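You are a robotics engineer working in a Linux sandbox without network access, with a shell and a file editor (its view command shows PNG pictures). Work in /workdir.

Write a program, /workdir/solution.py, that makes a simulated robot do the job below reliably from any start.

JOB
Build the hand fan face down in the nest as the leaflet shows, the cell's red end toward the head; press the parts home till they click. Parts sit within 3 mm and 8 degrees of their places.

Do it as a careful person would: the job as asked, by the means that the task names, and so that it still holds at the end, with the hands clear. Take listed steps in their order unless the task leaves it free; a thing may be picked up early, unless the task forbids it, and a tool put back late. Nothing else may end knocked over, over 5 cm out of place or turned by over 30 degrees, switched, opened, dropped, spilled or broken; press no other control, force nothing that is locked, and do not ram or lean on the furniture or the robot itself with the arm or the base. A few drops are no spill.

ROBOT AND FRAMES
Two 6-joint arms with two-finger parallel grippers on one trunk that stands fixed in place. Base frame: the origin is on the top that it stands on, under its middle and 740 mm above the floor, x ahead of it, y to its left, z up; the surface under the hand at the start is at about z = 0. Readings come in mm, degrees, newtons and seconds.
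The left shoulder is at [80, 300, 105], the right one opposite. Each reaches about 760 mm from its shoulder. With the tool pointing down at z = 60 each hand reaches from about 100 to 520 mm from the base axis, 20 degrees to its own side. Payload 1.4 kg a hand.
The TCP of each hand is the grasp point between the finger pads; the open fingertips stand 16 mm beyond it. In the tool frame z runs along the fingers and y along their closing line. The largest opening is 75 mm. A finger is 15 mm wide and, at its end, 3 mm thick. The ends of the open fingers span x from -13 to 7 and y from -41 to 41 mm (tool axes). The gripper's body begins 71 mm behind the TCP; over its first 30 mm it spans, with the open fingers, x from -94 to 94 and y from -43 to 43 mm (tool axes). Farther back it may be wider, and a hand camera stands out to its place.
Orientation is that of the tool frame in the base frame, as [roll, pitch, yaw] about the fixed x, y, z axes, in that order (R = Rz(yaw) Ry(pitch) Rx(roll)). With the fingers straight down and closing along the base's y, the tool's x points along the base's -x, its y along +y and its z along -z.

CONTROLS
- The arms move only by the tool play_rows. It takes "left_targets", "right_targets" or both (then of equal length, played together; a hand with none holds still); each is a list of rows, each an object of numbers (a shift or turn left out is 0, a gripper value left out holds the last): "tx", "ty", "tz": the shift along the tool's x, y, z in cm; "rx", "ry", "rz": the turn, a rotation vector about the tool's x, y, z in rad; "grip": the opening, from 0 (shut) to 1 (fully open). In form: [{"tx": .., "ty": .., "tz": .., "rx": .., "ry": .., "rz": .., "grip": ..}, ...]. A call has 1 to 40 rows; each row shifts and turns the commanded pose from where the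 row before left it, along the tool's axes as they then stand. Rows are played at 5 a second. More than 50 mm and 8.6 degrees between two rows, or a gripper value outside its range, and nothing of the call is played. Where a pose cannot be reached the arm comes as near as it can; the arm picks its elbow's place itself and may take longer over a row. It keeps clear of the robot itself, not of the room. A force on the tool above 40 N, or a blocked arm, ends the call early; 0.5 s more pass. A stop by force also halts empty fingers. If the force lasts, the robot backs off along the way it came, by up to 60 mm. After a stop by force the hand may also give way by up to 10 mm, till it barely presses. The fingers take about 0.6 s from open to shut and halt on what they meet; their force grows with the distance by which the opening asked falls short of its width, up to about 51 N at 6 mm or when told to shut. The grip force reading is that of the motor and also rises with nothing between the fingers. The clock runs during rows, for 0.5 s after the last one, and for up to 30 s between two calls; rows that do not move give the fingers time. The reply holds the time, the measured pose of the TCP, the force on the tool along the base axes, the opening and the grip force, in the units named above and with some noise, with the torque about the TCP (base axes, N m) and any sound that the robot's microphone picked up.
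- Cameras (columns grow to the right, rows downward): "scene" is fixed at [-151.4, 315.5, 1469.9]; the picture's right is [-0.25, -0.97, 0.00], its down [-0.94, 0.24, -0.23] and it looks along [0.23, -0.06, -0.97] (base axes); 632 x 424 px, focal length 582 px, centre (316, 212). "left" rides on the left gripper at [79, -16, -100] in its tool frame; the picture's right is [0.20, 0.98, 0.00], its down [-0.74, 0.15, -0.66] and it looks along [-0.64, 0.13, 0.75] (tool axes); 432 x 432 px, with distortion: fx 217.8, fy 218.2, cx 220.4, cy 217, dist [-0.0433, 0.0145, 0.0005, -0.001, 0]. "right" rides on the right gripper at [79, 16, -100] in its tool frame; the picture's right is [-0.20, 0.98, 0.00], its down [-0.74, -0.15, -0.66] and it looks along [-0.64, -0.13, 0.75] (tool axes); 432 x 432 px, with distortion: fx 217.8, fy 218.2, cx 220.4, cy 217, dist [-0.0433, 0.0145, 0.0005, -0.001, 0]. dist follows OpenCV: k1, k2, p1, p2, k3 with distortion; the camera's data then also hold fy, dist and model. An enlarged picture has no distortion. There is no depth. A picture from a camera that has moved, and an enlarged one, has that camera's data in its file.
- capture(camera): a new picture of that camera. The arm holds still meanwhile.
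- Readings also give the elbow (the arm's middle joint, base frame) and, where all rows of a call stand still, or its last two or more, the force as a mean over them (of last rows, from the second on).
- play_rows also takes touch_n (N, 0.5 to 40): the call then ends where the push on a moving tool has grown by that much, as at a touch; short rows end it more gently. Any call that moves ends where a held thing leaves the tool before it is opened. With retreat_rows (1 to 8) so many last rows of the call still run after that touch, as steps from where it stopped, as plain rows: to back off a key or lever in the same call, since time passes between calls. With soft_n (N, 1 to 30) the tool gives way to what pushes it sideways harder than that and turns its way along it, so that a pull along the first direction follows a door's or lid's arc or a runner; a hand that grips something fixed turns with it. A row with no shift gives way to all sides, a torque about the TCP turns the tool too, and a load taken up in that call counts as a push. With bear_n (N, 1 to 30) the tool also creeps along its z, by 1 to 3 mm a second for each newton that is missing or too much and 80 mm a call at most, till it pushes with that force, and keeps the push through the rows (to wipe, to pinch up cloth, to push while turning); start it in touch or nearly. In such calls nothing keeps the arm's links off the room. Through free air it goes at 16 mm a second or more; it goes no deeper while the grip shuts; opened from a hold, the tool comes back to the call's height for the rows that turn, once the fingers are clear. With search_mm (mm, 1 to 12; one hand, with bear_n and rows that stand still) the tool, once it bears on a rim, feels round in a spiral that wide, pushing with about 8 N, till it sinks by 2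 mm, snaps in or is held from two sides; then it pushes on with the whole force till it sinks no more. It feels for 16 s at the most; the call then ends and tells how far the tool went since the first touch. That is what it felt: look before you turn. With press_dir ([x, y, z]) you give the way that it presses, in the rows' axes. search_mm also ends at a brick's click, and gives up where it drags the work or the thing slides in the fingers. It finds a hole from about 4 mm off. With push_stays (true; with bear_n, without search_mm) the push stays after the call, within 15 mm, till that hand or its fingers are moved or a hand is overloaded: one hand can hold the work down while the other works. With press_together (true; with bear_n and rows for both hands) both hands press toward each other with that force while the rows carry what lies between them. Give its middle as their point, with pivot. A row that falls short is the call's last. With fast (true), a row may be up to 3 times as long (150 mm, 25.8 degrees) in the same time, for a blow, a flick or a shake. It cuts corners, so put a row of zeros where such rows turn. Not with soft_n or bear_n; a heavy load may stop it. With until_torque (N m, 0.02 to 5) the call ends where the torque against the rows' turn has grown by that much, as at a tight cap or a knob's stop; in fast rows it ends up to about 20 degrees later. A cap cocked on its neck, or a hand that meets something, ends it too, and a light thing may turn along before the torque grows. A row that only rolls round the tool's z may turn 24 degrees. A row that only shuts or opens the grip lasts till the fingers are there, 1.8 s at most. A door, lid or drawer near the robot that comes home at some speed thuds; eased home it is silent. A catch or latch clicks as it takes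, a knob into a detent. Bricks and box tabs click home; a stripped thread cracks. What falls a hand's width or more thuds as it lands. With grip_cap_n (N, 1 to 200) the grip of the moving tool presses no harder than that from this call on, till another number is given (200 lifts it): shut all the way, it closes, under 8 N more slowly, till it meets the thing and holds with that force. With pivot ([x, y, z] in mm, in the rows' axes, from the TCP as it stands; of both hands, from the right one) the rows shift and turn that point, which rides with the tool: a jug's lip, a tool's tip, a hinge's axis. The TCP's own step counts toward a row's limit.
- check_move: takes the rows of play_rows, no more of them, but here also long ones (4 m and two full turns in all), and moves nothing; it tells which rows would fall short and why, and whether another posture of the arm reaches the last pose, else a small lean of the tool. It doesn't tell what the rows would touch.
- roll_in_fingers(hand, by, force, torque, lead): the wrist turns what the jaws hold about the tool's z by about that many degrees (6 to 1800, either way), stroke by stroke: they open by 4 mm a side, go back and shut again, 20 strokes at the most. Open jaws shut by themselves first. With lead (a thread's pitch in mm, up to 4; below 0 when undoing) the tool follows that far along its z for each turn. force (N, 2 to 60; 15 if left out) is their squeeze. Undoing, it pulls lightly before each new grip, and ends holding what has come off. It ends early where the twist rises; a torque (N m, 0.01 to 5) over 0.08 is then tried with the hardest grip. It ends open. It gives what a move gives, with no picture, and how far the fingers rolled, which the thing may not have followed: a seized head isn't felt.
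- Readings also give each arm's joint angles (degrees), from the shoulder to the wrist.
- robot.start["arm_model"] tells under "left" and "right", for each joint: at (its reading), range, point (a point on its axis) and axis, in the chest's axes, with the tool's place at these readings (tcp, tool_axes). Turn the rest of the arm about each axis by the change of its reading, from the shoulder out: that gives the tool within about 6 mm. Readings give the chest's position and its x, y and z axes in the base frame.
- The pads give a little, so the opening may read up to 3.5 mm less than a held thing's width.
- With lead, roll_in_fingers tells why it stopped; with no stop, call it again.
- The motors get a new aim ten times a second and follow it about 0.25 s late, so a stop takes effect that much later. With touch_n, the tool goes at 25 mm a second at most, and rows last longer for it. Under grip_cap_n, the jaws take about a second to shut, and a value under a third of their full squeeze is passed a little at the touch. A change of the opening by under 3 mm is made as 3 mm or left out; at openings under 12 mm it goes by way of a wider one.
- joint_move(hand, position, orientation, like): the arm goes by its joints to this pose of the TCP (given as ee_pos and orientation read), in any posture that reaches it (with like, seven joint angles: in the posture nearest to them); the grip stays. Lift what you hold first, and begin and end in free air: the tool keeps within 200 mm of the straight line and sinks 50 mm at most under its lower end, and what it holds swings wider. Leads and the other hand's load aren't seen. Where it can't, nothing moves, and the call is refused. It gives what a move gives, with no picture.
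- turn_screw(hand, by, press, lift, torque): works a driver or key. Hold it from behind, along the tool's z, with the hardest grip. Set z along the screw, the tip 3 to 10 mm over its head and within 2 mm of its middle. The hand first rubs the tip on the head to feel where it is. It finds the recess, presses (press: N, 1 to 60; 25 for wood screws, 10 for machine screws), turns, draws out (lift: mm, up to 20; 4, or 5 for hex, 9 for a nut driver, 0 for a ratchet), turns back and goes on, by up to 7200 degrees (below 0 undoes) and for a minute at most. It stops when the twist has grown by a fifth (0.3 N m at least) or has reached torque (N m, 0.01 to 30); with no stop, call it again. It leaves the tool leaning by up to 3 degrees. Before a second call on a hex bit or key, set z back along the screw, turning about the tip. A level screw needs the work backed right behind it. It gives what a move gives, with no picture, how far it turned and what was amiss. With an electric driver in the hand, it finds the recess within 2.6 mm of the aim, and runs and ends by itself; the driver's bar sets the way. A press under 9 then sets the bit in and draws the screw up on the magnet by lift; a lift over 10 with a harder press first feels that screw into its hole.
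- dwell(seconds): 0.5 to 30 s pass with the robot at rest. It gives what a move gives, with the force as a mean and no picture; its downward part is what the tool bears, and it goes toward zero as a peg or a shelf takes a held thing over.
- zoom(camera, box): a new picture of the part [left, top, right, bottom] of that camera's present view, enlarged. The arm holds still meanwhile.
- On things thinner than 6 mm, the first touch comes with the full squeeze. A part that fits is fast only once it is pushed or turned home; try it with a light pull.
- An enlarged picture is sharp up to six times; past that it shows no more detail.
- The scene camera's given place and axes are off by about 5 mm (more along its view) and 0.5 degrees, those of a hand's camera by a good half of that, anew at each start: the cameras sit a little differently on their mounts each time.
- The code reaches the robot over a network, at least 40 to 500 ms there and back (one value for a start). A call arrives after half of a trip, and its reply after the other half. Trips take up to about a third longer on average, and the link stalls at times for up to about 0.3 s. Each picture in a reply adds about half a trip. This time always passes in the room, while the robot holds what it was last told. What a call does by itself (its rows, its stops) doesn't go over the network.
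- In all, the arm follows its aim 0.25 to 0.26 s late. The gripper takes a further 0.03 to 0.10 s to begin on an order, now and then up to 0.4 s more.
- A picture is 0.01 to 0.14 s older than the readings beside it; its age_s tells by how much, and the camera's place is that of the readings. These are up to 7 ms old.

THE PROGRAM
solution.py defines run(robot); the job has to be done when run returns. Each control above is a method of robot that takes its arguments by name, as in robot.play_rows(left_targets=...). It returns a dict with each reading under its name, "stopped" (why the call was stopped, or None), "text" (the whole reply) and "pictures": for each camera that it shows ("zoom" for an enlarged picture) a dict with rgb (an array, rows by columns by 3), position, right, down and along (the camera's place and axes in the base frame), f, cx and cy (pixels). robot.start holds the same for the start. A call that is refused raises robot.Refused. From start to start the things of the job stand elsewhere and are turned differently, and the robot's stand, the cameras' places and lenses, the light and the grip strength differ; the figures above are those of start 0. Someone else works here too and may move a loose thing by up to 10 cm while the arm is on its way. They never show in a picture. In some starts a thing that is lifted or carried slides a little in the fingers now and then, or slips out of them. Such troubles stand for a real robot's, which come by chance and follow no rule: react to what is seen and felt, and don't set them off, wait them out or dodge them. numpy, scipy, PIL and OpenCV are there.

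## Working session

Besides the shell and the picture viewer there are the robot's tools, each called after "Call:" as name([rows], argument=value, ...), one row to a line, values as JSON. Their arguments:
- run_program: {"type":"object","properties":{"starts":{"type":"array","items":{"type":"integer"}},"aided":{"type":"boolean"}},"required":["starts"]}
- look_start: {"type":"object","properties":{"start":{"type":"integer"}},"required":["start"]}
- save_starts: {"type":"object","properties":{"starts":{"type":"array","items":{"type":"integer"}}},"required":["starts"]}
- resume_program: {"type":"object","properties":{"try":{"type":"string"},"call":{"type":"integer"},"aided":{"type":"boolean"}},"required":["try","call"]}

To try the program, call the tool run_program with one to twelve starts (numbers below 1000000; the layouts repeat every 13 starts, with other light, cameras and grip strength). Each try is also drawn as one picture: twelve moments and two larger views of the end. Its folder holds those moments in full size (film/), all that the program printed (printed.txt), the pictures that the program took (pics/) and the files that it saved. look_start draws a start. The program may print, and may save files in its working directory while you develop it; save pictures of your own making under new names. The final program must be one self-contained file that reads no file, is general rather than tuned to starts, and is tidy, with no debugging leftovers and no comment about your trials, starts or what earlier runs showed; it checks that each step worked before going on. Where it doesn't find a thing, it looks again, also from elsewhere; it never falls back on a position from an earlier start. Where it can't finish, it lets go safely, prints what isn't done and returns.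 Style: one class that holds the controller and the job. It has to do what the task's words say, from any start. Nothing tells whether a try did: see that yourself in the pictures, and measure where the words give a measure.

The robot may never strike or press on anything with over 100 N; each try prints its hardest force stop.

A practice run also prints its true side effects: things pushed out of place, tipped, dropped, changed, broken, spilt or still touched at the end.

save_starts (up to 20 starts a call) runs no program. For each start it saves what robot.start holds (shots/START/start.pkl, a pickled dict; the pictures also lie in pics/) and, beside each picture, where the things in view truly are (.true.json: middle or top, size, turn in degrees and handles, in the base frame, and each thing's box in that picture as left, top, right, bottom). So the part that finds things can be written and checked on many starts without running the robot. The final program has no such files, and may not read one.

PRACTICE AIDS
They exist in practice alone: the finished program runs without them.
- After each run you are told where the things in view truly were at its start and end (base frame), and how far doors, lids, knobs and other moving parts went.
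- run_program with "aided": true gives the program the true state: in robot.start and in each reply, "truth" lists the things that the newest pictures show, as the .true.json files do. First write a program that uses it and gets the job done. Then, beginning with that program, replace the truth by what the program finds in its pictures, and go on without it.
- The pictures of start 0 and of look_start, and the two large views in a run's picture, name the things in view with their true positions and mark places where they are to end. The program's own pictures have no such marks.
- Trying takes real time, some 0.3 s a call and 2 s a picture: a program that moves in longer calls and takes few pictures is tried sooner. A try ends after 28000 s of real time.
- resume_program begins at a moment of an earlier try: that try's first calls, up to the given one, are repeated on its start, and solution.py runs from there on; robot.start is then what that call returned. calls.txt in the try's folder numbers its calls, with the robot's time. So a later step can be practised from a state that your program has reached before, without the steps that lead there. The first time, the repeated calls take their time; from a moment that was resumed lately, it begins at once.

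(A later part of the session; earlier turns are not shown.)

```bash
cd /workdir && cat src/e_job.py
```

```text
# ---------------------------------------------------------------- the job


class FanBuilder:
    """Controller of both arms and the job that they do."""

    def __init__(self, robot):
        self.robot = robot
        self.arms = [self.new_arm(side) for side in ("left", "right")]
        self.parts = new_parts()
        self.things = {part.name: part for part in [new_part("pallet", pallet(), 180), *self.parts]}
        self.places = {}
        self.built = {"nest": np.eye(4)}
        self.mast, self.assembly, self.nest, self.nest_sights = mast(), nest(), None, []
        self.mat, self.paper = (np.zeros(mat_points().shape[:2], kind) for kind in (bool, int))
        self.clicks = 0
        self.failed, self.doubts = [], []
        self.random = np.random.default_rng(0)
        self.remap()

    def new_arm(self, side):
        start = self.robot.start
        base = np.add(start["arm_model"][side]["point"][0], start["chest position"])[:2]
        arm = SimpleNamespace(side=side, base=base, outward=np.sign(base[1]), lens=start["pictures"][side], load=None,
                              lead=np.zeros(6), play=np.zeros(6), errors=np.zeros(6), calibrated=False)
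        arm.given = arm.build = SimpleNamespace(stand=pose([*base, 0]), flange=np.eye(4))
        self.read(arm, start)
        arm.given_mount = arm.mount = inv(tool_pose(arm.given, arm.q)) @ camera_pose(arm.lens)
        return arm

    # ------------------------------------------------------------ moving

    def read(self, arm, reply):
        T = pose(reply[arm.side + "_ee_pos"], rot("xyz", reply[arm.side + "_orientation"]))
        arm.q, arm.width = joint_angles(arm.given, T), reply[arm.side + "_grip_width"]
        arm.force = np.array(reply[arm.side + "_wrist_force"])

    def joints(self, arm):
        """True joint angles."""
        return arm.q + arm.play + arm.errors

    def hand(self, arm):
        """True pose of the tool."""
        return tool_pose(arm.build, self.joints(arm))

    def play(self, arm, rows, **options):
        reply = self.robot.play_rows(**{arm.side + "_targets": rows}, **options)
        self.read(arm, reply)
        self.heard(reply) #D
        self.listen(reply)
        if arm.load and (arm.width < arm.load.width / 2 or "left the tool" in reply["text"]):
            part, T = arm.load.part, self.hand(arm) @ arm.load.pose
            arm.lead = np.zeros(6)
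            self.forget(part, apply(T, part.middle), T)
            self.let_go(arm, arm.width + 8, 25)
            raise RuntimeError("the %s slipped out of the fingers" % part.name)
        return reply

    def listen(self, reply):
        """Counts the catches that take and those that let go again."""
        for line in reply["text"].splitlines():
            if line.startswith("heard"):
                self.clicks += line.count("snap") + line.count("click") - line.count("pop")

    def command(self, arm, aims, still=0):
        """Plays joint aims (as the motors read them) as rows. The present aim lies arm.lead ahead of the reading."""
        poses = [tool_pose(arm.given, arm.q + arm.lead)]
        for q in aims:
            poses += straight(poses[-1], tool_pose(arm.given, q), 45, 8.3)
        steps = [np.r_[D[:3, 3] / 10, rotvec(D)].tolist() for A, B in zip(poses, poses[1:]) for D in [inv(A) @ B]]
        rows = [dict(zip(("tx", "ty", "tz", "rx", "ry", "rz"), step)) for step in steps] + [{}] * still
        for first in range(0, len(rows), 40):
            reply = self.play(arm, rows[first:first + 40])
            if reply["stopped"] or "out of reach" in reply["text"]:
                arm.lead = np.zeros(6)
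                return False
        arm.lead = aims[-1] - arm.q
        return True

    def follow(self, arm, path):
        """Moves through true joint angles in free air, each joint led by as much as its friction holds it back."""
        aims, lead, before = [], np.zeros(6), self.joints(arm)
        for q in path:
            step, before = q - before, q
            lead = np.clip(lead + step * 8, -FRICTION, FRICTION)
            arm.play = np.where(np.abs(step) > 0.02, -BACKLASH * np.sign(step), arm.play)
            aims.append(q - arm.errors - arm.play + lead)
        done = self.command(arm, aims, still=1)
        arm.lead = lead * done
        return done

    def slide(self, arm, T, step=15):
        return self.follow(arm, [joint_angles(arm.build, P) for P in straight(self.hand(arm), T, step)])

    def settle(self, arm, T, point=(0, 0, TIP), within=(0.6, 0.3, 0.3, 0.5), tries=8):
        """Brings a point of the tool to where it is at T, using only the joints that move it most finely.

        within: how far off it may stay (mm) for the shoulder and two wrist joints, and (degrees) for the roll."""
        fine = [1, 3, 4, 5]
        for _ in range(tries):
            q, hand = self.joints(arm), self.hand(arm)
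            J = jacobian(arm.build, q, apply(hand, point))[:, fine]
            roll = np.degrees(rotvec(inv(hand) @ T)[2])
            roll *= abs(roll) > within[3]
            step = np.linalg.solve(J[:, :3], apply(T, point) - apply(hand, point) - roll * J[:, 3])
            step = np.append(step * (np.abs(step) * np.linalg.norm(J[:, :3], axis=0) > within[:3]), roll)
            print("      settle", apply(T, point) - apply(hand, point), step) #D
            if not step.any():
                return True
            aim = np.zeros(6)
            aim[fine] = 0.85 * step
            lead = FRICTION * np.sign(aim)
            self.command(arm, [arm.q + aim + lead], still=1)
            arm.lead = lead
        return False

    def dipped(self, arm, q, depth):
        """Joint angles at which the shoulder alone has brought the fingertips lower by the depth."""
        slope = jacobian(arm.build, q, apply(tool_pose(arm.build, q), [0, 0, TIP]))[2, 1]
        return q - np.eye(6)[1] * depth / slope

    def bear(self, arm, T, point, force):
        """Pushes down at a point that rides with the tool: the soft joints are aimed beyond the pose T."""
        q, start = joint_angles(arm.build, T), arm.q + arm.lead
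        give = jacobian(arm.build, q, apply(T, point))[2] * -force / STIFFNESS
        aim = q - arm.errors - arm.play + give + np.clip(give, -FRICTION, FRICTION)
        return self.command(arm, np.linspace(start, aim, 2 + int(np.abs(aim - start).max() / 1.2))[1:], still=2)

    def relax(self, arm):
        """Takes the push off, leaving the tool where it is."""
        self.command(arm, np.linspace(arm.q + arm.lead, arm.q, 4)[1:], still=1)

    def grip(self, arm, width, force=200):
        q = arm.q
        self.play(arm, [{"grip": float(np.clip(width / 75, 0, 1))}], grip_cap_n=force)
        arm.lead = arm.lead + q - arm.q

    # ------------------------------------------------------------ keeping clear

    def remap(self, without=(), also=()):
        """Maps the heights of all that is known."""
        heights = np.float32(behind_mat(self.mat, self.paper, 415))
        paint_heights(heights, self.mast, np.eye(4))
        self.no_mat = cv2.dilate(np.uint8(heights > 0), round_kernel(6))
        foot = solid([box(-36, 36, -100, 100, 0, 20), disc(36, 0, 70)])
        for shape, T in [*[(foot, pose([*arm.base, 0])) for arm in self.arms], *self.standing(without), *also]:
            paint_heights(heights, shape, T)
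        self.maps = widened(heights)

    def standing(self, without=()):
        """Shapes and poses of the assembly and the loose things."""
        loose = [(self.things[name].shape, T) for name, T in self.places.items() if name not in without]
        return loose + [(self.assembly, self.nest)] * (self.nest is not None and "nest" not in without)

    def finger_room(self, T, width, margin):
        points = FINGER_POINTS + [0, width / 2, 0]
        return headroom(self.maps[margin], apply(T, np.vstack([points, points * [1, -1, 1]])))

    def body_room(self, arm, q, T, width, margin):
        points = arm_points(arm.build, q, T, width)
        from_other_arm = np.linalg.norm(points[:, :2] - arm.base * [1, -1], axis=1).min() - 60 - margin
        return min(headroom(self.maps[margin], points), from_other_arm)

    def airy(self, arm, q, margin):
        """Whether the arm and what it holds are clear of everything by the margin."""
        T, gap = tool_pose(arm.build, q), min(margin, 10)
        if room_in_joints(q) < 1 or room_from_self(arm, q, T, arm.width) < 2 + gap / 2:
            return False
        if min(self.body_room(arm, q, T, arm.width, margin), self.finger_room(T, arm.width, margin)) < gap:
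            return False
        return arm.load is None or headroom(self.maps[margin], apply(T @ arm.load.pose, arm.load.part.shape.V)) > gap

    def eased(self, arm, T):
        """Joint angles for a pose on the way; where the wrist cannot bend enough, the tool leans outward."""
        return np.minimum(joint_angles(arm.build, T), [np.inf, np.inf, np.inf, 84, np.inf, np.inf])

    def swing(self, arm, a, b):
        """Joint angles from a (left out) to b, the tool keeping to an even slope."""
        heights = [tool_pose(arm.build, q)[2, 3] for q in (a, b)]
        for n in range(int(np.abs(b - a).max() / 9) + 1, 200):
            poses = [tool_pose(arm.build, a + (b - a) * k / n) for k in range(n + 1)]
            for T, z in zip(poses, np.linspace(*heights, n + 1)):
                T[2, 3] = z
            steps = np.array([offset(A, B) for A, B in zip(poses, poses[1:])])
            if np.linalg.norm(steps[:, :3], axis=1).max() < 32 and np.linalg.norm(steps[:, 3:], axis=1).max() < 0.12:
                return [self.eased(arm, T) for T in poses[1:]]

    def clear_swing(self, arm, a, b, margin):
        return all(self.airy(arm, q, margin) for q in self.swing(arm, a, b)[::-1])

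    def rise(self, arm, *poses):
        """Joint angles along straight lines through the poses, the first left out."""
        return [self.eased(arm, T) for A, B in zip(poses, poses[1:]) for T in straight(A, B, 20)]

    def way_out(self, arm, T, height, margin):
        """Joint angles from a pose out into free air: up to the height at least, and if need be toward open space."""
        roll = np.clip(joint_angles(arm.build, T)[5], -100, 100)
        haven = self.post(arm, self.bearing(arm, T[:3, 3]), 240, 130) @ spin("z", roll)
        for share in (0, 0.1, 0.2, 0.4, 0.7, 1):
            for z in np.arange(max(height, T[2, 3] + 15 * (share > 0)), 220, 12):
                above = raised(T, z - T[2, 3])
                out = nudged(above, share * offset(above, haven))
                if self.airy(arm, self.eased(arm, out), margin):
                    return self.rise(arm, T, above, out)
        return None

    def detour(self, arm, a, b, margin):
        """Stops on a free way between two postures, found among chance postures ever further from the direct one."""
        trees = [[[a]], [[b]]]
        for n in range(500):
            stray = min(1, 0.15 + n / 200) * self.random.uniform(-1, 1, 6) * [220, 220, 100, 0.3, 0.5, 0.8]
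            q = self.eased(arm, nudged(tool_pose(arm.build, a + (b - a) * self.random.random()), stray))
            if not self.airy(arm, q, margin):
                continue
            links = []
            for tree in trees:
                nearest = sorted(tree[1:], key=lambda stops: np.abs(stops[-1] - q).sum())[:2]
                for stops in tree[:1] + nearest:
                    if self.clear_swing(arm, stops[-1], q, margin):
                        tree.append(stops + [q])
                        links.append(tree[-1])
                        break
            if len(links) == 2:
                return links[0] + links[1][-2::-1]
        return None

    def route(self, arm, goal, margin):
        """A free way to the goal: up, across and down, or else round about.

        A load is carried low. An empty hand stays above any loose part, wherever that may lie by now."""
        start, last = self.hand(arm), [joint_angles(arm.build, goal)]
        least = 80 * (np.linalg.norm(offset(start, goal)[:2]) > 40 and not arm.load)
        for height in np.arange(max(least, min(start[2, 3], goal[2, 3])), max(140, start[2, 3], goal[2, 3]) + 13, 12):
            A, B = (raised(T, max(0, height - T[2, 3])) for T in (start, goal))
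            a, b = self.eased(arm, A), self.eased(arm, B)
            if self.airy(arm, a, margin) and self.clear_swing(arm, a, b, margin):
                return self.rise(arm, start, A) + self.swing(arm, a, b) + self.rise(arm, B, goal)[:-1] + last
        up, down = (self.way_out(arm, T, least, margin) for T in (start, goal))
        stops = up and down and self.detour(arm, up[-1], down[-1], margin)
        return stops and up + [q for a, b in zip(stops, stops[1:]) for q in self.swing(arm, a, b)] + down[::-1] + last

    def post(self, arm, bearing, radius, height, lean=0):
        """The tool pointing down, or leaning outward, square to the arm."""
        return pose([*arm.base, height]) @ spin("z", bearing) @ pose([radius, 0, 0]) @ DOWN @ spin("y", -lean)

    def bearing(self, arm, point):
        return np.degrees(np.arctan2(*(point[:2] - arm.base)[::-1]))

    def reach(self, arm, goal):
        """Takes the tool to the goal if there is a free way, and tells whether there was."""
        for other in self.arms:
            if other is not arm and not other.parked:
                self.park(other)
        path = self.route(arm, goal, 12) or self.route(arm, goal, 3) or self.route(arm, goal, 0)
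        if path is None:
            print("NO WAY", arm.side, goal.round(4).tolist()) #D
            self.checkpoint("noway") #D
            return False
        path = [q for q, before in zip(path, [self.joints(arm)] + path) if np.abs(q - before).max() > 1e-3]
        arm.parked = False
        if path and not self.follow(arm, path):
            raise RuntimeError("the %s arm was stopped on its way" % arm.side)
        return True

    def travel(self, arm, goal):
        if not self.reach(arm, goal):
            raise RuntimeError("no free way for the %s arm" % arm.side)

    def park(self, arm):
        self.travel(arm, self.post(arm, 75 * arm.outward, 200, 130))
        arm.parked = True

    # ------------------------------------------------------------ looking

    def zoom(self, camera, centre, half):
        reply = self.robot.zoom(camera=camera, box=[int(v) for v in (*centre - half, *centre + half)])
        self.heard(reply, True) #D
        self.listen(reply)
        return reply["pictures"]["zoom"]

    def look(self, arm, point=None, radius=None):
        """An enlarged picture of a ball round the point, or the whole view."""
        lens = arm.lens
        size = lens["rgb"].shape[0]
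        centre, half = np.full(2, size / 2), size / 2
        if point is not None:
            X = apply(inv(self.hand(arm) @ arm.mount), point)
            ray = X[:2] / max(X[2], 1)
            half = int(np.clip(lens["f"] * radius / max(X[2], 1) * np.sqrt(1 + ray @ ray), size / 12, size / 2))
            centre = np.clip(ray * lens["f"] + [lens["cx"], lens["cy"]], half, size - half).astype(int)
        picture = self.zoom(arm.side, centre, half)
        q = joint_angles(arm.given, camera_pose(picture) @ inv(arm.given_mount))
        arm.lead, arm.q = arm.lead + arm.q - q, q
        view = as_view(picture, self.hand(arm) @ arm.mount)
        view.screens = [(gripper(arm.width, 1.0), self.hand(arm))]
        return view

    def overhead(self, point=None, radius=None):
        """The scene camera's picture of the surroundings of a point, or its whole view."""
        lens = self.robot.start["pictures"]["scene"]
        size = np.array(lens["rgb"].shape[1::-1])
        centre = half = size / 2
        if point is not None:
            view = as_view(lens, camera_pose(lens))
            half = size * np.clip(radius * pixels_per_mm(view, point) / size[1], 1 / 12, 1 / 2)
            centre = np.clip(project(view, point), half, size - half)
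        picture = self.zoom("scene", centre, half)
        return as_view(picture, camera_pose(picture))

    def note_mat(self, view, reach):
        """Marks where the view shows bare mat, and votes on whether the rest is paper or cardboard."""
        points = mat_points()
        uv = project(view, points).clip(-9, 9999)
        shown = (np.linalg.norm(points - view.T[:3, 3], axis=-1) < reach) & inside(view, uv)
        shown &= sample(np.float32(cv2.dilate(screened(view), round_kernel(8))), uv) == 0
        bare = sample(np.float32(green(view, 0.11)), uv) > 0.9
        r, _, b = sample(view.smooth, uv).transpose(2, 0, 1)
        self.mat |= shown & bare
        self.paper += (shown & ~bare) * np.where(r - b > 0.17 * (r + b), -3, r > 110)

    # ------------------------------------------------------------ the nest, and what it tells of the arms

    def spot_nest(self, view, look):
        """Searches a wide view for the nest and checks the best guesses in enlarged ones."""
        guesses = []
        for point in grid([120, 320], range(-400, 401, 200), [0]):
            if inside(view, project(view, point)):
                poses = [pose(point) @ spin("z", a) @ pose([0, 60, 0]) for a in range(0, 360, 6)]
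                guesses += [fit([(view, self.assembly)], T, [9, 9, 5, 1, 1, 5], 5, count=400)
                            for T in search(view, self.assembly, poses, 115, 3, keep=2)]
        for guess in sorted(guesses, key=lambda g: -g.gain)[:3]:
            near = look(apply(guess.T, [0, -60, 10]), 140)
            seen = fit([(near, self.assembly)], guess.T, [9, 9, 12, 1, 1, 5], 5)
            print("nest guess", seen.T[:3, 3], heading(seen.T), seen.met) #D
            if seen.met > 0.45:
                return pose(ground(near, project(near, seen.T[:3, 3])), rot("z", heading(seen.T)))
        return None

    def measure_mount(self, arm):
        """Finds how the camera sits on the hand from the outlines of the fingers."""
        sights = []
        for width in (10, 70):
            self.grip(arm, width)
            for y in {0} if width < 20 else {-width / 2, width / 2}:
                view = self.look(arm, apply(self.hand(arm), [0, y, 8]), 20)
                view.T, view.screens = arm.mount, []
                shape = solid(fingers(arm.width, sections=FINGER[:4]))
                shape.sharp[:] = False
                sights.append((view, shape))
        fits = [fit(sights, pose(depth * arm.mount[:3, 2]), [6, 4, 6, 0.25, 0.25, 0.25], 2.5, expected=np.eye(4))
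                for depth in (-8, 0, 8)]
        best = max(fits, key=lambda f: f.met)
        print("mount", arm.side, offset(np.eye(4), best.T).round(3), best.met) #D
        arm.mount = inv(best.T) @ arm.mount
        self.grip(arm, 0)

    def views_of(self, arm, points, lowest, tries):
        """Postures in free air from which the hand's camera has the points in view, not too low in the picture."""
        found = []
        bounds = (-35, 150, 95, -15, -25, -70), (35, 400, 190, 15, 20, 70)
        for aside, radius, height, *turns in self.random.uniform(*bounds, (tries, 6)):
            T = self.post(arm, self.bearing(arm, points.mean(0)) + aside, radius, height) @ spin("xyz", turns)
            X = apply(inv(T @ arm.mount), points)
            rays = X[:, :2] / np.maximum(X[:, 2:], 1)
            if np.abs(rays).max() < 0.9 and rays[:, 1].max() < lowest and X[:, 2].mean() < 420:
                q = joint_angles(arm.build, T)
                found += [q] * bool(room_in_joints(q) > 4 and self.airy(arm, q, 21))
        return found

    def viewpoints(self, arm, count):
        """Postures, as unlike as may be, that show the nest."""
        found = np.array(self.views_of(arm, apply(self.nest, grid([-50, 50], [-165, 45], [10])), 0.45, 2500))
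        if len(found) < count:
            raise RuntimeError("the %s hand cannot get a view of the nest" % arm.side)
        marks = np.c_[found[:, 1:3], found[:, 1:4].sum(1), found[:, 4:]] / [30, 40, 20, 15, 50]
        chosen = [np.argmin(np.linalg.norm(marks - marks.mean(0), axis=1))]
        while len(chosen) < count:
            chosen.append(np.argmax(np.linalg.norm(marks[:, None] - marks[chosen], axis=2).min(1)))
        return found[chosen[:1] + sorted(chosen[1:], key=lambda k: found[k, 5])]

    def calibrate(self, arm):
        """Looks at the nest from several postures to learn the errors of the arm's readings."""
        for q in self.viewpoints(arm, 8):
            if not (self.airy(arm, q, 6) and self.reach(arm, tool_pose(arm.build, q))):
                continue
            if not arm.calibrated:
                self.measure_mount(arm)
                arm.calibrated = True
            known = sum(sight[0] is arm for sight in self.nest_sights)
            view = self.look(arm, apply(self.nest, [0, -60, 10]), 115 if known else 150)
            self.keep(view, "calib") #D
            guesses = search(view, self.assembly, [self.nest @ spin("z", a) for a in (-6, -3, 0, 3, 6)],
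                             20 if known else 55, 2)
            seen = best_fit(view, self.assembly, guesses, [20, 20, 20, 4, 4, 4], 5)
            if seen.met > 0.4:
                spread = 1.5 * seen.spread + spread_of([0.5, 0.5, 0.4, 0.1, 0.1, 0.1])
                weight = np.linalg.cholesky(np.linalg.inv(spread)).T
                self.nest_sights.append((arm, arm.q + arm.play, inv(view.T) @ seen.T, weight))
                self.solve_errors()
        print(arm.side, "errors", arm.errors, "flange", arm.build.flange[:3, 3], "stand", arm.build.stand[:3, 3], "sights", len(self.nest_sights)) #D
        if sum(sight[0] is arm for sight in self.nest_sights) < 3:
            raise RuntimeError("the %s hand's camera does not recognise the nest" % arm.side)
        self.remap()

    def solve_errors(self):
        """Joint errors, builds and the nest's pose that agree best with all sights of the nest."""
        arms = [arm for arm in self.arms if arm.calibrated]
        sigma = np.r_[0.7, 0.7, 1, 2, 2, 2, 0.7, 0.4, 1.2, np.radians([0.25] * 3), 2, 2, 3, 0.7, 0.7]

        def adopt(x):
            self.nest = pose([x[0], x[1], 0], rot("z", x[2]))
            for arm, values in zip(arms, x[3:].reshape(len(arms), -1) * sigma):
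                arm.errors = values[:6]
                arm.build = SimpleNamespace(stand=arm.given.stand @ pose(values[12:15], rot("xy", values[15:])),
                                            flange=pose(values[6:9], turn(values[9:12])))

        def misses(x):
            adopt(x)
            return np.concatenate([x[3:]] + [
                weight @ offset(self.nest, tool_pose(arm.build, q + arm.errors) @ arm.mount @ seen)
                for arm, q, seen, weight in self.nest_sights])

        start = np.r_[self.nest[:2, 3], heading(self.nest), np.zeros(len(sigma) * len(arms))]
        adopt(least_squares(misses, start, loss="soft_l1", f_scale=2.5).x)

    def get_ready(self):
        """Draws the hands back from the leaflet, finds the nest and gets to know both arms."""
        for arm in self.arms:
            self.slide(arm, self.post(arm, 0, 185, 130), 30)
            arm.parked = True
        for arm in self.arms:
            self.park(arm)
        view = self.overhead()
        rough = self.nest = self.spot_nest(view, self.overhead)
        if rough is None:
            raise RuntimeError("the nest is not to be seen")
        self.note_mat(view, np.inf)
        self.remap()
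        self.arms.sort(key=lambda arm: np.linalg.norm(arm.base - self.nest[:2, 3]))
        for arm in self.arms:
            self.calibrate(arm)
        self.mat[:], self.paper[:] = False, 0
        view.T = self.nest @ inv(rough) @ view.T
        self.note_mat(view, np.inf)
        self.remap()
```

```bash
cd /workdir && cat src/f_find.py src/g_plan.py
```

```text
    # ------------------------------------------------------------ finding the parts

    def blobs(self, view):
        """Patches on the mat that nothing known accounts for, the largest first."""
        uv = np.stack(np.meshgrid(*map(np.arange, view.size)), -1)
        floor, bare = ground(view, uv), green(view)
        scale = view.f / max(np.linalg.norm(floor[len(uv) // 2, len(uv) // 2] - view.T[:3, 3]), 1)
        brush = round_kernel(int(np.clip(2.5 * scale, 2, 8)))
        hidden = screened(view)
        hidden[[0, -1]] = hidden[:, [0, -1]] = 1
        known = self.no_mat[cells(floor)] | (np.linalg.norm(floor - view.T[:3, 3], axis=-1) > 700)
        for shape, T in [(self.mast, np.eye(4)), *self.standing()]:
            known |= silhouette(view, shape, T)
        dark = view.smooth.max(2) < 110
        for arm in self.arms:
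            known |= dark & (np.abs(floor[..., :2] - arm.base) < (42, 106)).all(-1)
        hidden, known = cv2.dilate(hidden, round_kernel(3)), cv2.dilate(known, brush)
        odd = cv2.morphologyEx(np.uint8(~bare) & ~(hidden | known), cv2.MORPH_OPEN, np.ones((2, 2)))
        count, labels, stats, _ = cv2.connectedComponentsWithStats(cv2.morphologyEx(odd, cv2.MORPH_CLOSE, brush))
        found = []
        for k in 1 + np.flatnonzero(stats[1:, 4] > 20):
            mask = np.uint8(labels == k)
            centre, size = cv2.minEnclosingCircle(cv2.findNonZero(mask))
            point = ground(view, centre, 8)
            scale = pixels_per_mm(view, point)
            border = cv2.dilate(mask, round_kernel(2)) > mask
            sized = 6 < size / scale < 130 and stats[k, 4] / scale ** 2 > 60
            if sized and known[border].mean() < 0.45 and bare[border].mean() > 0.3:
                found.append(SimpleNamespace(mask=mask > 0, centre=centre, point=point, radius=size / scale,
                                             cut=hidden[border].mean() > 0.03))
        return sorted(found, key=lambda blob: -blob.radius)

    def locate(self, view, part, poses, radius, sigma=(5, 5, 1.5, 1, 1, 6), screens=(), tries=4):
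        """The best fit of a part near one of the poses."""
        cell = max(0.7, part.radius / 35, 1.3 * part.shape.gleam)
        guesses = [T for T in search(view, part.shape, poses, radius, cell, screens, 4 * tries) if tinted(view, part, T)]
        return best_fit(view, part.shape, guesses[:tries], sigma, 1.2 * cell, screens, count=600)

    def lying_at(self, part, point, rest, height):
        """Poses of a part at rest with its middle over the point, turned every way."""
        middle = apply(rest, part.middle)
        period = part.period if upright(rest) else 360
        step = 15 if period == 15 else int(np.clip(150 / part.radius, 4, 10))
        over = pose([*-middle[:2], 0]) @ rest
        return [pose([*point[:2], height]) @ spin("z", a) @ over for a in range(0, period, step)]

    def identify(self, view, blob):
        """Notes which thing the blob is and where that lies; tells whether it is a thing of the job."""
        bare, options = green(view), []
        for part in self.things.values():
            if part.name in self.built or not 0.6 < part.radius / blob.radius < 2:
                continue
            for rest in part.rests:
                point = ground(view, blob.centre, apply(rest, part.middle)[2])
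                poses = self.lying_at(part, point, rest, 0)
                seen = self.locate(view, part, poses, 5 + 0.3 * part.radius, screens=self.fixed())
                if seen.met < 0.42 or abs(seen.T[2, 3] - rest[2, 3]) > 9:
                    continue
                covered = silhouette(view, part.shape, seen.T)
                hull = cv2.fillConvexPoly(covered * 0, cv2.convexHull(cv2.findNonZero(covered)), 1)
                explained = cv2.dilate(hull, round_kernel(5))[blob.mask].mean()
                filled = 1 - bare[covered > 0].mean()
                print("   ", part.name, "%.2f %.2f %.2f z%.1f" % (seen.met, explained, filled, seen.T[2, 3] - rest[2, 3])) #D
                if explained > 0.7 and filled > 0.3:
                    options.append((seen.met + explained + filled / 2, part, at_height(view, part, seen.T, rest[2, 3])))
        if not options:
            return False
        score, part, T = max(options, key=lambda o: o[0])
        if part.name not in self.places or score > part.score - 0.15:
            self.places[part.name], part.score = T, score
            print("found", part.name, T[:3, 3], round(heading(T)), round(score, 2)) #D
        return True

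    def fixed(self):
        return [(self.assembly, self.nest)]

    def scan(self, arm, tried):
        """Takes a wide look and a close one at everything new in it. What stays unclear is noted as a doubt."""
        view = self.look(arm)
        self.note_mat(view, 650)
        self.remap()
        self.keep(view, "wide") #D
        for blob in self.blobs(view):
            if blob.cut or sum(np.linalg.norm(blob.point - point) < 12 for point in tried) > 2:
                self.doubts.append((blob.point, blob.radius))
                continue
            near = self.look(arm, blob.point, 1.25 * blob.radius + 15)
            self.keep(near, "blob") #D
            print("  blob", blob.point, round(blob.radius, 1)) #D
            tried.append(blob.point)
            close = [other for other in self.blobs(near) if np.linalg.norm(other.point - blob.point) < blob.radius]
            if close and not self.identify(near, close[0]):
                self.doubts.append((blob.point, blob.radius))
        if "pallet" in self.places:
            self.scan_pallet(arm, view)
        self.remap()
        for part in self.missing():
            if part.fell is not None and unscreened(view, part.near + grid([-30, 30], [-30, 30], [-15])).all():
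                self.scan_heap(arm, part)

    def scan_pallet(self, arm, view):
        for point in apply(self.places["pallet"], grid(PEDESTALS, [0], [14])):
            missing = [part for part in self.missing() if part.name in ("cooler tile", "driver board", "wire loop")]
            if not missing or any(np.linalg.norm(T[:3, 3] - point) < 10 for T in self.places.values()):
                continue
            self.doubts.append((point, 20))
            if unscreened(view, point + grid([-20, 20], [-20, 20], [0])).all():
                near = self.look(arm, point, 30)
                self.keep(near, "pedestal") #D
                fits = [(self.locate(near, part, self.lying_at(part, point, np.eye(4), 14), 8), part)
                        for part in missing]
                seen, part = max(fits, key=lambda f: f[0].met)
                print("  pedestal", [(f[1].name, round(float(f[0].met), 2)) for f in fits]) #D
                if seen.met > 0.46:
                    self.places[part.name], part.score = at_height(near, part, seen.T, 14), 2

    def scan_heap(self, arm, part):
        """Seeks a fallen part below where it fell: it may lie askew and on top of other things."""
        under = self.maps[0][cells(part.near + grid(range(-30, 31, 6), range(-30, 31, 6), [0]))]
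        levels = np.unique(np.round(np.percentile(under[under < 80], (10, 50, 90)) / 8)) * 8
        view = self.look(arm, [*part.near[:2], levels.mean() + part.middle[2]], part.radius + 45)
        self.keep(view, "heap " + part.name, near=part.near) #D
        nest_pose, _ = self.seat_in(view, part, np.eye(4), ())
        view = ignoring(view, [(self.assembly, nest_pose), *self.standing(without=("nest",))])
        lean, fell = min(20, 500 / part.radius), heading(part.fell)
        tilts = [spin("z", a) @ spin("x", lean) @ spin("z", -a) for a in range(0, 360, 60)]
        poses = [pose(apply(T, part.middle)) @ tilt @ pose(-apply(T, part.middle)) @ T
                 for rest in part.rests for level in levels for T in self.lying_at(part, part.near, rest, level)
                 if part.radius < 30 or abs(wrap(heading(T) - fell, part.period)) < 25 for tilt in [np.eye(4), *tilts]]
        seen = self.locate(view, part, poses, 40, (5, 5, 5, 8, 8, 6), tries=12)
        print("  heap", len(poses), seen.met, seen.T is not None and seen.T[:3].round(2).tolist()) #D
        if seen.met > 0.42:
            T = landed(view, part, seen.T, self.maps[0])
            print("  landed", T[:3, 3]) #D
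            if abs(T[2, 3] - seen.T[2, 3]) < 7:
                self.places[part.name], part.score = T, 1.5
                self.remap()

    def missing(self):
        return [part for part in self.parts if part.name not in self.places and part.name not in self.built]

    def explained(self, point):
        """Whether a part is known to lie at the point."""
        boxes = [(self.things[name], apply(inv(T), point)) for name, T in self.places.items()
                 if name != "pallet" or point[2] < 13]
        return any((np.abs(X - part.middle) < np.ptp(part.shape.V, axis=0) / 2 + 12).all() for part, X in boxes)

    def look_down_on(self, point, radius, before):
        """Brings a hand to where its camera sees the point steeply, and not from where it was seen before."""
        options = []
        for arm in self.arms:
            ring = point + min(radius + 10, 70) * np.array([(1, 0, 0), (0, 1, 0), (-1, 0, 0), (0, -1, 0)])
            for q in self.views_of(arm, ring, -0.15, 500):
                ray = (tool_pose(arm.build, q) @ arm.mount)[:3, 3] - point
                novelty = min([np.linalg.norm(ray + point - eye) for eye in before], default=150)
                merit = unit(ray)[2] - np.linalg.norm(ray) / 1500 + min(novelty, 150) / 500 - 0.1 * arm.parked
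                options.append((merit, arm, tool_pose(arm.build, q)))
        for _, arm, T in sorted(options, key=lambda o: -o[0])[:3]:
            if self.reach(arm, T):
                self.grip(arm, 0)
                return arm
        return None

    def clear_up(self, wanted, tried):
        """Takes a better look at each doubtful place, twice at most, till the wanted parts are found."""
        visits = []
        while self.doubts and len(visits) < 16 and any(part.name not in self.places for part in wanted):
            point, radius = self.doubts.pop(0)
            before = [eye for place, eye in visits if np.linalg.norm(place - point) < 45]
            if len(before) < 2 and not self.explained(point):
                print("doubt", point, radius) #D
                arm = self.look_down_on(point, radius, before)
                if arm:
                    visits.append((point, (self.hand(arm) @ arm.mount)[:3, 3]))
                    self.scan(arm, tried)
        self.doubts = []

    def survey(self):
        """Sweeps the hands' cameras over the bench till all parts are found."""
        tried = []
        for arm in self.arms:
            bearings = np.arange(-60, 101, 26) * arm.outward
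            posts = [self.post(arm, b, 170, 150) for b in bearings]
            for T in posts + [self.post(arm, b, 250, 220, 24) for b in bearings[::-1]]:
                if self.missing() and self.airy(arm, joint_angles(arm.build, T), 12) and self.reach(arm, T):
                    self.grip(arm, 0)
                    self.scan(arm, tried)
            self.doubts.sort(key=lambda doubt: np.linalg.norm(doubt[0] - self.nest[:3, 3]))
            self.clear_up(self.missing(), tried)

    def forget(self, part, point, fell=None):
        """Notes that a part has to be sought again, beginning at the point; it may have fallen from a pose."""
        part.near, part.fell = point, part.fell if fell is None else fell
        gone = [part.name]
        if point[2] > 10 and "pallet" in self.places and part.name in self.places:
            gone += [name for name, T in self.places.items() if name == "pallet" or abs(T[2, 3] - 14) < 0.1]
        self.places = {name: T for name, T in self.places.items() if name not in gone}

    def seek(self, part):
        """Looks for a part round where it last was, then all over the bench."""
        if part.near is not None:
            around = np.array([(0, 0), (80, 0), (0, 80), (-80, 0), (0, -80)])
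            self.doubts = [(np.append(part.near[:2] + step, 8), 50) for step in around]
            self.clear_up([part], [])
        if part.name not in self.places and part.searches < 2:
            part.searches += 1
            self.survey()
        if part.name not in self.places:
            raise RuntimeError("the %s is not to be seen" % part.name)

    # ------------------------------------------------------------ choosing hand and grasp

    def comfort(self, arm, T, opening):
        """How much room the arm has at a pose: 0 where it cannot be taken, 1 where there is plenty."""
        q = joint_angles(arm.build, T)
        over = self.eased(arm, raised(T, 45))
        joints = min(room_in_joints(q), room_in_joints(over))
        if joints < 2.5:
            return 0
        near = min(room_from_self(arm, q, T, opening), room_from_self(arm, over, raised(T, 45), opening))
        if near < 4:
            return 0
        body = next((share for margin, share in ((21, 1), (12, 0.8), (6, 0.4))
                     if self.body_room(arm, q, T, opening, margin) > 6), 0)
        tips = body and next((share for margin, share in ((6, 1), (3, 0.9), (1, 0.5))
                              if self.finger_room(T, opening, margin) > 1), 0)
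        failures = sum(np.abs(offset(T, F) * [1, 1, 1, 40, 40, 40]).max() < 10 for F in self.failed)
        return 0.5 ** failures * body * tips * min(1, near / 15) * min(1, 0.6 + joints / 25) * (1 - abs(q[5]) / 900)

    def best_turn(self, arm, part, T, grasp, opening):
        """The most comfortable of the poses that look the same as T, for this grasp."""
        turns = part.turns if upright(T) else [np.eye(4)]
        return max(((self.comfort(arm, T @ S @ grasp.pose, opening), T @ S) for S in turns), key=lambda o: o[0])

    def seat_of(self, part):
        return self.built[part.host] @ pose(part.seat)

    def puts(self, part):
        """Hands and grasps that can bring the part to its seat, with their comfort and the seat's turn."""
        self.remap(without=(part.name, "nest"))
        options = [(arm, grasp, *self.best_turn(arm, part, self.nest @ self.seat_of(part), grasp, grasp.width + 5))
                   for arm in self.arms for grasp in part.grasps]
        self.remap(without=(part.name,))
        return [(arm, grasp, ease * (1 - grasp.lean / 60), seat) for arm, grasp, ease, seat in options if ease]

    def direct(self, part, T, puts):
        """The best way from the pose T straight into the seat."""
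        options = [SimpleNamespace(ease=ease * pick, part=part, arm=arm, grasp=grasp, start=start,
                                   seat=inv(self.nest) @ seat)
                   for arm, grasp, ease, seat in puts if upright(T)
                   for pick, start in [self.best_turn(arm, part, T, grasp, grasp.opening)] if pick]
        return max(options, key=lambda o: o.ease, default=None)

    def side_grasps(self, part, leans, places=(6,)):
        """Grasps across a part that lies on its side, at these places along it and leaning toward its top."""
        lying = part.rests[1]
        grasps = [grasp for a, way in ((90, -1), (270, 1)) for z in places
                  for grasp in holds(apply(lying, [0, 0, z]) - [0, 0, 2], part.grasps[0].width, (a,),
                                     way * np.array(leans))]
        for grasp in grasps:
            grasp.pose = inv(lying) @ grasp.pose
        return grasps

    def free_spots(self, part, origin):
        """Bare places on the mat for a part, the handiest first."""
        bare = ndimage.binary_closing(self.mat, iterations=8) & (self.maps[0][::MAT_CELL, ::MAT_CELL] < 0)
        room = ndimage.distance_transform_edt(bare)[::5, ::5] * MAT_CELL - part.radius
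        points = mat_points()[::5, ::5]
        merit = np.minimum(room, 40) * 6 - np.abs(np.linalg.norm(points[..., :2] - self.arms[0].base, axis=-1) - 260)
        merit -= 0.3 * sum(np.linalg.norm(points - T[:3, 3], axis=-1) for T in (origin, self.nest))
        return points[room > 12][np.argsort(-merit[room > 12])]

    def relay(self, part, puts):
        """The best way to a spot on the mat from which the part gets on: upright, or in reach of a good grasp."""
        T, standing = self.places[part.name], part.rests[0]
        if upright(T) or len(part.rests) == 1:
            straight_down = [grasp for grasp in (*part.grasps, *part.handles) if not grasp.lean]
            ways = [([leaning(g, lean) for g in straight_down for lean in (0, 15, -15, 28, -28, 36)], standing, standing)]
        else:
            ways = [(self.side_grasps(part, [31]), spin("x", 26), standing),
                    (self.side_grasps(part, [0, 15, -15, 30, -30], (6, 10, 3)), part.rests[1], part.rests[1])]
        for grasps, held, rest in ways + [([narrowed(g) for g in grasps], held, rest) for grasps, held, rest in ways]:
            picks = [SimpleNamespace(ease=ease * (1 - grasp.lean / 90), part=part, arm=arm, grasp=grasp, start=start,
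                                     seat=None)
                     for arm in self.arms for grasp in grasps
                     for ease, start in [self.best_turn(arm, part, T, grasp, grasp.opening)] if ease]
            for way in sorted(picks, key=lambda o: -o.ease)[:6]:
                if self.choose_spot(part, way, held, rest, puts):
                    return way
        return None

    def choose_spot(self, part, way, held, rest, puts):
        """Adds to a way the pose in which the part is let go and the one in which it comes to rest."""
        options = []
        for spot in self.free_spots(part, way.start):
            if len(options) > 25:
                break
            for a in range(0, 360, 30):
                place = pose(spot) @ spin("z", a) @ pose([*-apply(rest, part.middle)[:2], 0])
                low = raised(place @ held, -apply(held, part.shape.V)[:, 2].min())
                ease = self.comfort(way.arm, low @ way.grasp.pose, way.grasp.opening)
                if ease > 0.5 and upright(rest):
                    onward = self.direct(part, place @ rest, puts)
                    options += [(ease * onward.ease, low, place @ rest)] if onward else []
                elif ease > 0.5:
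                    onward = max(self.comfort(self.arms[0], place @ rest @ grasp.pose, grasp.opening)
                                 for grasp in self.side_grasps(part, [31]))
                    options += [(ease * onward, low, place @ rest)] if onward else []
        if options:
            _, way.low, way.rest = max(options, key=lambda o: o[0])
        return bool(options)

    def fallen_in(self, part, T, puts):
        """The way for a part that already lies about in its seat, if it does."""
        for arm, grasp, ease, seat in sorted(puts, key=lambda put: -put[2]):
            for S in part.turns:
                miss = offset(seat, T @ S)
                if np.linalg.norm(miss[:2]) < 4 and miss[2] < 8 and abs(np.degrees(miss[5])) < 9:
                    del self.places[part.name]
                    return SimpleNamespace(ease=1, part=part, arm=arm, grasp=grasp, start=None,
                                           seat=inv(self.nest) @ seat)
        return None

    def plan(self, part):
        puts, T = self.puts(part), self.places[part.name]
        way = self.fallen_in(part, T, puts) or self.direct(part, T, puts)
        if way is None or way.ease < 0.12:
            way = self.relay(part, puts) or way
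        self.remap()
        if way is None:
            raise RuntimeError("no grasp reaches the " + part.name)
        return way
```

```bash
cd /workdir && cat src/c_models.py; cat dev/sm.py
```

```text
# ---------------------------------------------------------------- models


def nest():
    plate = loft([[(-49.35 + e, -164.4 + e, z), (49.35 - e, -164.4 + e, z), (49.35 - e, 44.15 - e, z),
                   (-49.35 + e, 44.15 - e, z)] for e, z in ((0, 8.9), (0, 9.3), (0.7, 10))])
    cheek = prism([(17.5, 22.9), (23.9, 22.9), (23.9, 30.7), (19.5, 33.1), (17.5, 30.4)], -118, -104.2, (0, 2, 1))
    return solid([plate, lathe([(30, 10), (37, 10), (37, 16.9), (31.8, 16.9), (30, 14.85)]),
                  box(-23.9, 23.9, -118, -104.2, 10, 22.9), *mirrored(cheek), box(-7.8, 7.8, -158, -148.3, 10, 32.15),
                  *[disc(4.2, 10, 12, (x, y), 12) for x in (-41.15, 41.15) for y in (-156.2, 35.7)]],
                 [box(-49.3, 49.3, -164.3, 44.1, 0, 8.9)])


PEDESTALS = (-50, 0, 50)


def pallet():
    return solid([box(-75, 75, -28, 28, 0, 5)], [box(x - 6, x + 6, -6, 6, 5, 14) for x in PEDESTALS])


def mast():
    pole = moved(disc(23, 0, 700), pose([0, 0, 90]) @ spin("y", -17))
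    return solid([disc(53, 0, 68), disc(37, 68, 102), pole])


def housing():
    foot = [(27.55, 4.9), (25.4, 4.9), (25.4, 0), (28.3, 0), (29.5, 1.25)]
    rim = [(29.5, 26), (28.25, 26), (27.55, 24.7), (27.55, 22.1), (24.45, 22.1), (24.45, 20.3), (27.55, 20.3)]
    post = prism([(10.4, 6.25), (11.8, 6.25), (11.8, 11.95), (10.4, 10.65)], 7, 11.8, (0, 2, 1))
    return solid([lathe(foot + rim, -50.2, 230.2, 40), lathe(foot + [(29.5, 12.8), (27.55, 12.8)], 230.2, 309.8, 10),
                  disc(18.05, 0, 6.25, sides=40), *repeated(mirrored(post), 4)])


def tile():
    return solid([box(-10.05, 10.05, -10.05, 10.05, 0.15, 3.85)])


def heat_sink():
    fins = [m for y, x in ((4, 8.6), (6, 7.4), (8, 5.2)) for m in mirrored(box(x, 10, y - 0.4, y + 0.4, 8.95, 9))]
    cup = lathe([(7.86, 3), (8.66, 3), (9.65, 8.95), (9.65, 9), (8.66, 9), (7.86, 7.95)], sides=32)
    return solid([box(-10, 10, -10, 10, 0, 2.95), cup, *repeated(fins, 4)], [tube(8, 9.55, 2.95, 8.9, sides=16)])


def motor():
    return solid([turned([(7, 0), (7.6, 0.6), (7.6, 2.45)]), disc(7.6, 2.45, 13.25), disc(0.9, 13.25, 21, sides=20)])


def rotor():
    blade = loft([[(r * np.cos(a), r * np.sin(a), 1.9 + 11.1 * s + e)
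                   for r, e in ((8.3, -0.27), (12.5, -0.27), (19.25, -0.27), (19.25, 0.27), (12.5, 0.27), (8.3, 0.27))
                   for a in [np.radians(68.75 * s + 0.2 * (r - 19.25))]] for s in np.linspace(0, 1, 7)])
    return solid([turned([(8.97, 0.85), (8.97, 14.4), (8.22, 16.6)]), *repeated([blade], 5)])


def frame():
    pairs = [box(15.27, 17.05, -130.45, -21.5, 4.8, 13), box(9.82, 14.87, -113.25, -59.15, 2, 9.84),
             *[box(9.82, 14.87, y - 0.92, y + 0.92, 9.84, 11.87) for y in (-76.85, -93.8)],
             *[box(13.93, 15.27, y - 3.9, y + 3.9, 9.84, 15.3) for y in (-58.15, -102.4)]]
    return solid([lathe([(23, 9), (27, 9), (27, 14.2), (26.35, 17), (23, 17)], -76.1, 256.1, 44),
                  tube(23, 27, 9, 12, first=256.1, last=283.9, sides=4), *[m for pair in pairs for m in mirrored(pair)],
                  box(-13.5, 13.5, -52.6, -27.15, 2, 8.6), box(-9, 9, -28.8, -27.6, 8.6, 11.55),
                  *[box(-3, 3, y - 0.3, y + 0.3, 4.8, 15.1) for y in (-53.35, -120.15)],
                  box(-15.27, 15.27, -121.6, -120.4, 2, 13), box(-10.2, 10.2, -124.57, -121.9, 9.1, 12.8),
                  box(-10.2, 10.2, -130.45, -127.5, 9.1, 12.8)],
                 [box(-15.27, 15.27, -130.35, -25, 1, 2), box(-10.1, 10.1, -130.35, -121.9, 2, 9.1)])


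def board():
    return solid([box(-13, 13, -11, 11, 0, 1.05), box(-5.8, 5.8, -5.8, 5.8, 1.05, 9.2),
                  box(-12.15, -7.65, -3.95, 3.95, 1.05, 4.45), box(7.65, 12.5, -4.25, 4.25, 1.05, 3.9),
                  box(-5, 3, 7.2, 10.15, 1.05, 2.5)])


def cell():
    halves = [(8.4, -32.45), (9.2, -31.65), (9.2, 21.3)], [(9.2, 21.3), (9.2, 31.65), (8.4, 32.45)]
    return solid([moved(turned(profile), pose([0, 0, 9.2]) @ spin("x", -90)) for profile in halves])


def clamp():
    return solid([box(-12.5, 12.5, -7.1, 7.1, 10.4, 11.4), *mirrored(box(9.9, 12.5, -7.1, 7.1, 0, 10.4))])


def wire_loop():
    bow = [(12.8 * np.cos(a), 11.9 * np.sin(a) - 1.4, 2) for a in np.linspace(np.pi, 2 * np.pi, 13)]
    shape = solid([wire([(-12.8, 16, 2), *bow, (12.8, 16, 2)]), *mirrored(wire([(8.7, 15.1, 2), (11.4, 15.1, 2)]))])
    shape.gleam = 1.1
    return shape


def shell():
    drum = lathe([(28.05, 0), (29.5, 0), (29.5, 31), (28.1, 31), (27.4, 30.15), (27.4, 24.3), (24.35, 24.3),
                  (24.35, 22.4), (28.05, 22.4)])
    steps = [box(-x, x, -124.5, -27.8, *z) for x, z in ((16.9, (0, 8)), (15.37, (8, 9.7)), (13.45, (9.7, 11.65)))]
    return solid([drum, *steps, box(-10.45, 10.45, -130.5, -124.5, 0, 11.65),
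                  *mirrored(box(29.5, 30.65, -1.8, 1.8, -14.2, 13.15))])


def grille():
    return solid([tube(24.87, 27, 1.4, 4.2), turned([(7, 3.7), (7, 12), (6.05, 13)])])


def trim_ring():
    return solid([lathe([(24.33, 0.2), (26, 0.2), (26, 3.6), (29.5, 3.6), (29.5, 9.75), (28.4, 11), (26.3, 11),
                         (24.33, 8.3)])])


TIP = 16.0
DOWN = pose(R=np.diag([-1.0, 1.0, -1.0]))
# Cross-sections of a finger: distance from its tip, back edge (tool x), inner and outer face (from the opening).
FINGER = np.array([(0, -6.3, 0, 2.5), (1, -7.2, 0, 3.05), (27, -28, 0.3, 7.6), (50, -49, 3, 17), (76, -94, 3, 27)])


def fingers(width, margin=0.0, sections=FINGER):
    m, w = margin, width / 2
    V, F = loft([[(x - m, w + a - m, z), (6.5 + m, w + a - m, z), (6.5 + m, w + b + m, z), (x - m, w + b + m, z)]
                 for d, x, a, b in sections for z in [TIP - d + m * (d == 0)]])
    return [(V, F), (V * [1, -1, 1], F[:, ::-1])]


def gripper(width, margin):
    return solid(fingers(width, margin) + [box(-94, 12, -70, 70, -95, -56), box(-80, 5, -45, 45, -200, -95)])


# ---------------------------------------------------------------- the parts, in the leaflet's order


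def holds(tip, width, headings=(0,), leans=(0,), slack=9):
    """Grasps with the middle of the fingertips at a point of the part; at heading 0 they close along its y."""
    return [SimpleNamespace(pose=pose(tip) @ spin("z", a) @ DOWN @ spin("y", lean) @ pose([0, 0, -TIP]), width=width,
                            opening=min(width + slack, 74), lean=abs(lean)) for a in headings for lean in leans]


def leaning(grasp, lean):
    """The grasp with the hand leaning further about its closing line, and a little higher for it."""
    T = pose([0, 0, 3.5 * abs(np.sin(np.radians(lean)))]) @ grasp.pose @ pose([0, 0, TIP]) @ spin("y", lean)
    return SimpleNamespace(**{**vars(grasp), "pose": T @ pose([0, 0, -TIP]), "lean": abs(lean)})


def narrowed(grasp):
    """The grasp for a tight spot."""
    return SimpleNamespace(**{**vars(grasp), "opening": grasp.width + 4})


def new_part(name, shape, period=360, **more):
    """A thing that looks the same after each period of turn about its z.

    host, seat: the nest or the earlier part that takes it, and its place there. entries: heights above the seat
    at which it meets its guides. catch: height at which it waits to be clicked home. short: height at which the
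    fingers have to let go. twist: how far it may sit turned. grasps: holds to fit it with. handles: more holds to move it with. presses: where
    fingertips push it home. squeeze: grip force (N). rests: how it can lie.
    tint: a colour test and points that pass it."""
    low, high = shape.V.min(0), shape.V.max(0)
    usual = dict(catch=0, short=0, twist=7, handles=[], squeeze=200, rests=[np.eye(4)], tint=None, near=None, fell=None)
    return SimpleNamespace(name=name, shape=shape, period=period, turns=[spin("z", a) for a in range(0, 360, period)],
                           middle=(low + high) / 2, radius=np.linalg.norm(shape.V - (low + high) / 2, axis=1).max(),
                           **{**usual, **more})


def new_parts():
    along, across, any_way = (0, 180), (90, 270), range(0, 360, 30)
    square, round_ = 90, 15
    return [
        new_part("front housing", housing(), host="nest", seat=(0, 0, 8.8), entries=[7.7], twist=1.2,
                 grasps=holds((0, 0, 12), 59, (60, 75, 90, 105, 120, 240, 255, 270, 285, 300), (0, 15, -15), 14),
                 presses=[holds((0, 0, 26), 55.5, (70, 90, 110, 250, 270, 290))]),
        new_part("cooler tile", tile(), square, host="front housing", seat=(0, 0, 6.25), entries=[5.7], short=3.5,
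                 tint=(pale, *grid([-3, 3], [-3, 3], [3.85])),
                 grasps=holds((0, 0, 1.3), 20), presses=[holds((0, 0, 4), 0)]),
        new_part("heat sink", heat_sink(), square, host="front housing", seat=(0, 0, 10.25), entries=[2], catch=0.7,
                 grasps=holds((0, 0, 3.5), 20), presses=[holds((0, 0, 9), 15, (0, 30, 60))]),
        new_part("motor", motor(), round_, host="heat sink", seat=(0, 0, 3), entries=[6], catch=2,
                 rests=[np.eye(4), pose([0, 0, 7.6]) @ spin("x", 90)],
                 grasps=holds((0, 0, 7.5), 15), presses=[holds((0, 0, 13), 6)]),
        new_part("rotor", rotor(), 72, host="motor", seat=(0, 0, 14), entries=[7], catch=2,
                 grasps=holds((0, 0, 13.3), 18, (0, 18, 36, 54)), presses=[holds((0, 0, 16.6), 0, (0, 36))]),
        new_part("frame", frame(), host="nest", seat=(0, 0, 23), entries=[10, 4.5], catch=1,
                 grasps=holds((0, -55, 6), 34, across, (0, 15, -15)), handles=holds((0, -85, 6), 34, across),
                 presses=[holds((0, 0, 17), 47, (60, 90, 120, 240, 270, 300))]),
        new_part("driver board", board(), host="frame", seat=(0, -40.6, 8.6), entries=[6.5], catch=1.5,
                 tint=(red, *grid([-10.3], [-2, 0, 2], [4.45])), presses=[holds((0, 0, 9.2), 0, any_way)],
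                 grasps=holds((0, 0, 5.3), 11.6, across, slack=7) + holds((0, 0, 4), 11.6, along, slack=7)),
        new_part("cell", cell(), host="frame", seat=(0, -86.75, 2), entries=[13], catch=5,
                 tint=(red, *grid([-4, 0, 4], [26.5], [18])),
                 grasps=holds((0, 0, 7), 18, across), presses=[holds((0, 0, 18.4), 0, any_way)],
                 handles=holds((0, -22, 4), 18, across) + holds((0, 21, 4), 18, across)),
        new_part("cell clamp", clamp(), 180, host="frame", seat=(0, -85.3, 9.84), entries=[3.5], catch=1,
                 grasps=holds((0, 0, 5), 25, [90]), handles=holds((0, 0, 6), 14.2),
                 presses=[holds((0, 0, 11.4), 0, any_way)]),
        new_part("wire loop", wire_loop(), host="frame", seat=(0, -141.2, 8.5), entries=[4], catch=1,
                 grasps=holds((0, 1, -0.5), 28.6, across, (0, 15, -15)) + holds((0, 1, 0.3), 28.6, across),
                 presses=[holds((0, 6, 3.5), 23, across)]),
        new_part("back shell", shell(), host="frame", seat=(0, 0, 13), entries=[14.5, 5], catch=2.4, squeeze=12,
                 rests=[pose([0, 0, 14.7]) @ spin("x", 6.3)],
                 grasps=holds((0, -66, 2), 33.8, [90], (0, -15)) + holds((0, -48, 2), 33.8, [270], (0, 15, -15)),
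                 presses=[holds((0, 0, 31), 55.5, any_way), holds((0, -85, 11.65), 15, any_way)]),
        new_part("grille", grille(), round_, host="back shell", seat=(0, 0, 24.3), entries=[7],
                 grasps=holds((0, 0, 6.5), 14), presses=[holds((0, 0, 13), 0)]),
        new_part("trim ring", trim_ring(), round_, host="back shell", seat=(0, 0, 27.4), entries=[4], catch=1.5,
                 squeeze=20, grasps=holds((0, 0, 5), 59, slack=14), presses=[holds((0, 0, 11), 52)])]
# sm.py runs/NNN* : compact summary of logs
import sys,re
for d in sys.argv[1:]:
    L=[l.rstrip() for l in open(d+'/log.txt') if 'settle' not in l]
    out=[];cur=[];last=''
    for l in L:
        s=l.strip()
        if s.startswith('plan'): cur.append(('R' if 'relay' in s else 'D')+s.split()[-4][0]+('' if float(s.split()[-2])>.4 else '(%s)'%s.split()[-2]))
        elif s.startswith('lowered'): cur.append('L%.0f'%float(re.findall(r'-?\d+\.\d*',s)[2]))
        elif s.startswith('push'): cur.append('P'+s.split()[1])
        elif 'SLID' in s: cur.append('SLID'+s[s.index('['):s.index(']')+1].replace('  ',' '))
        elif 'ASKEW' in s: cur.append('ASKEW'+s[s.index('['):s.index(']')+1].replace('  ',' '))
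        elif s.startswith('TROUBLE'): cur.append('<<'+s[8:]+'>>')
        elif s.startswith('sight failed'): cur.append('nosight')
        elif s.startswith('#'): cur.append('*' if s.endswith('heard: snap') else '{'+s[:150]+'}')
        elif s.startswith('== checkpoint'):
            last=s
            m=re.match(r'== checkpoint (\d+) (built .*|ready|surveyed) t',s)
            if m: out.append(m[2].replace('built ','').split()[-1]+'@'+m[1]+':'+''.join(c if c=='*' else ' '+c for c in cur));cur=[]
        elif re.match(r'Stopped|Not built|The |Traceback|\w+Error',s): cur.append('!!'+s[:120])
    print('##',d,last[last.find(' t '):]);print(' | '.join(out+[' '.join(cur)]))
```

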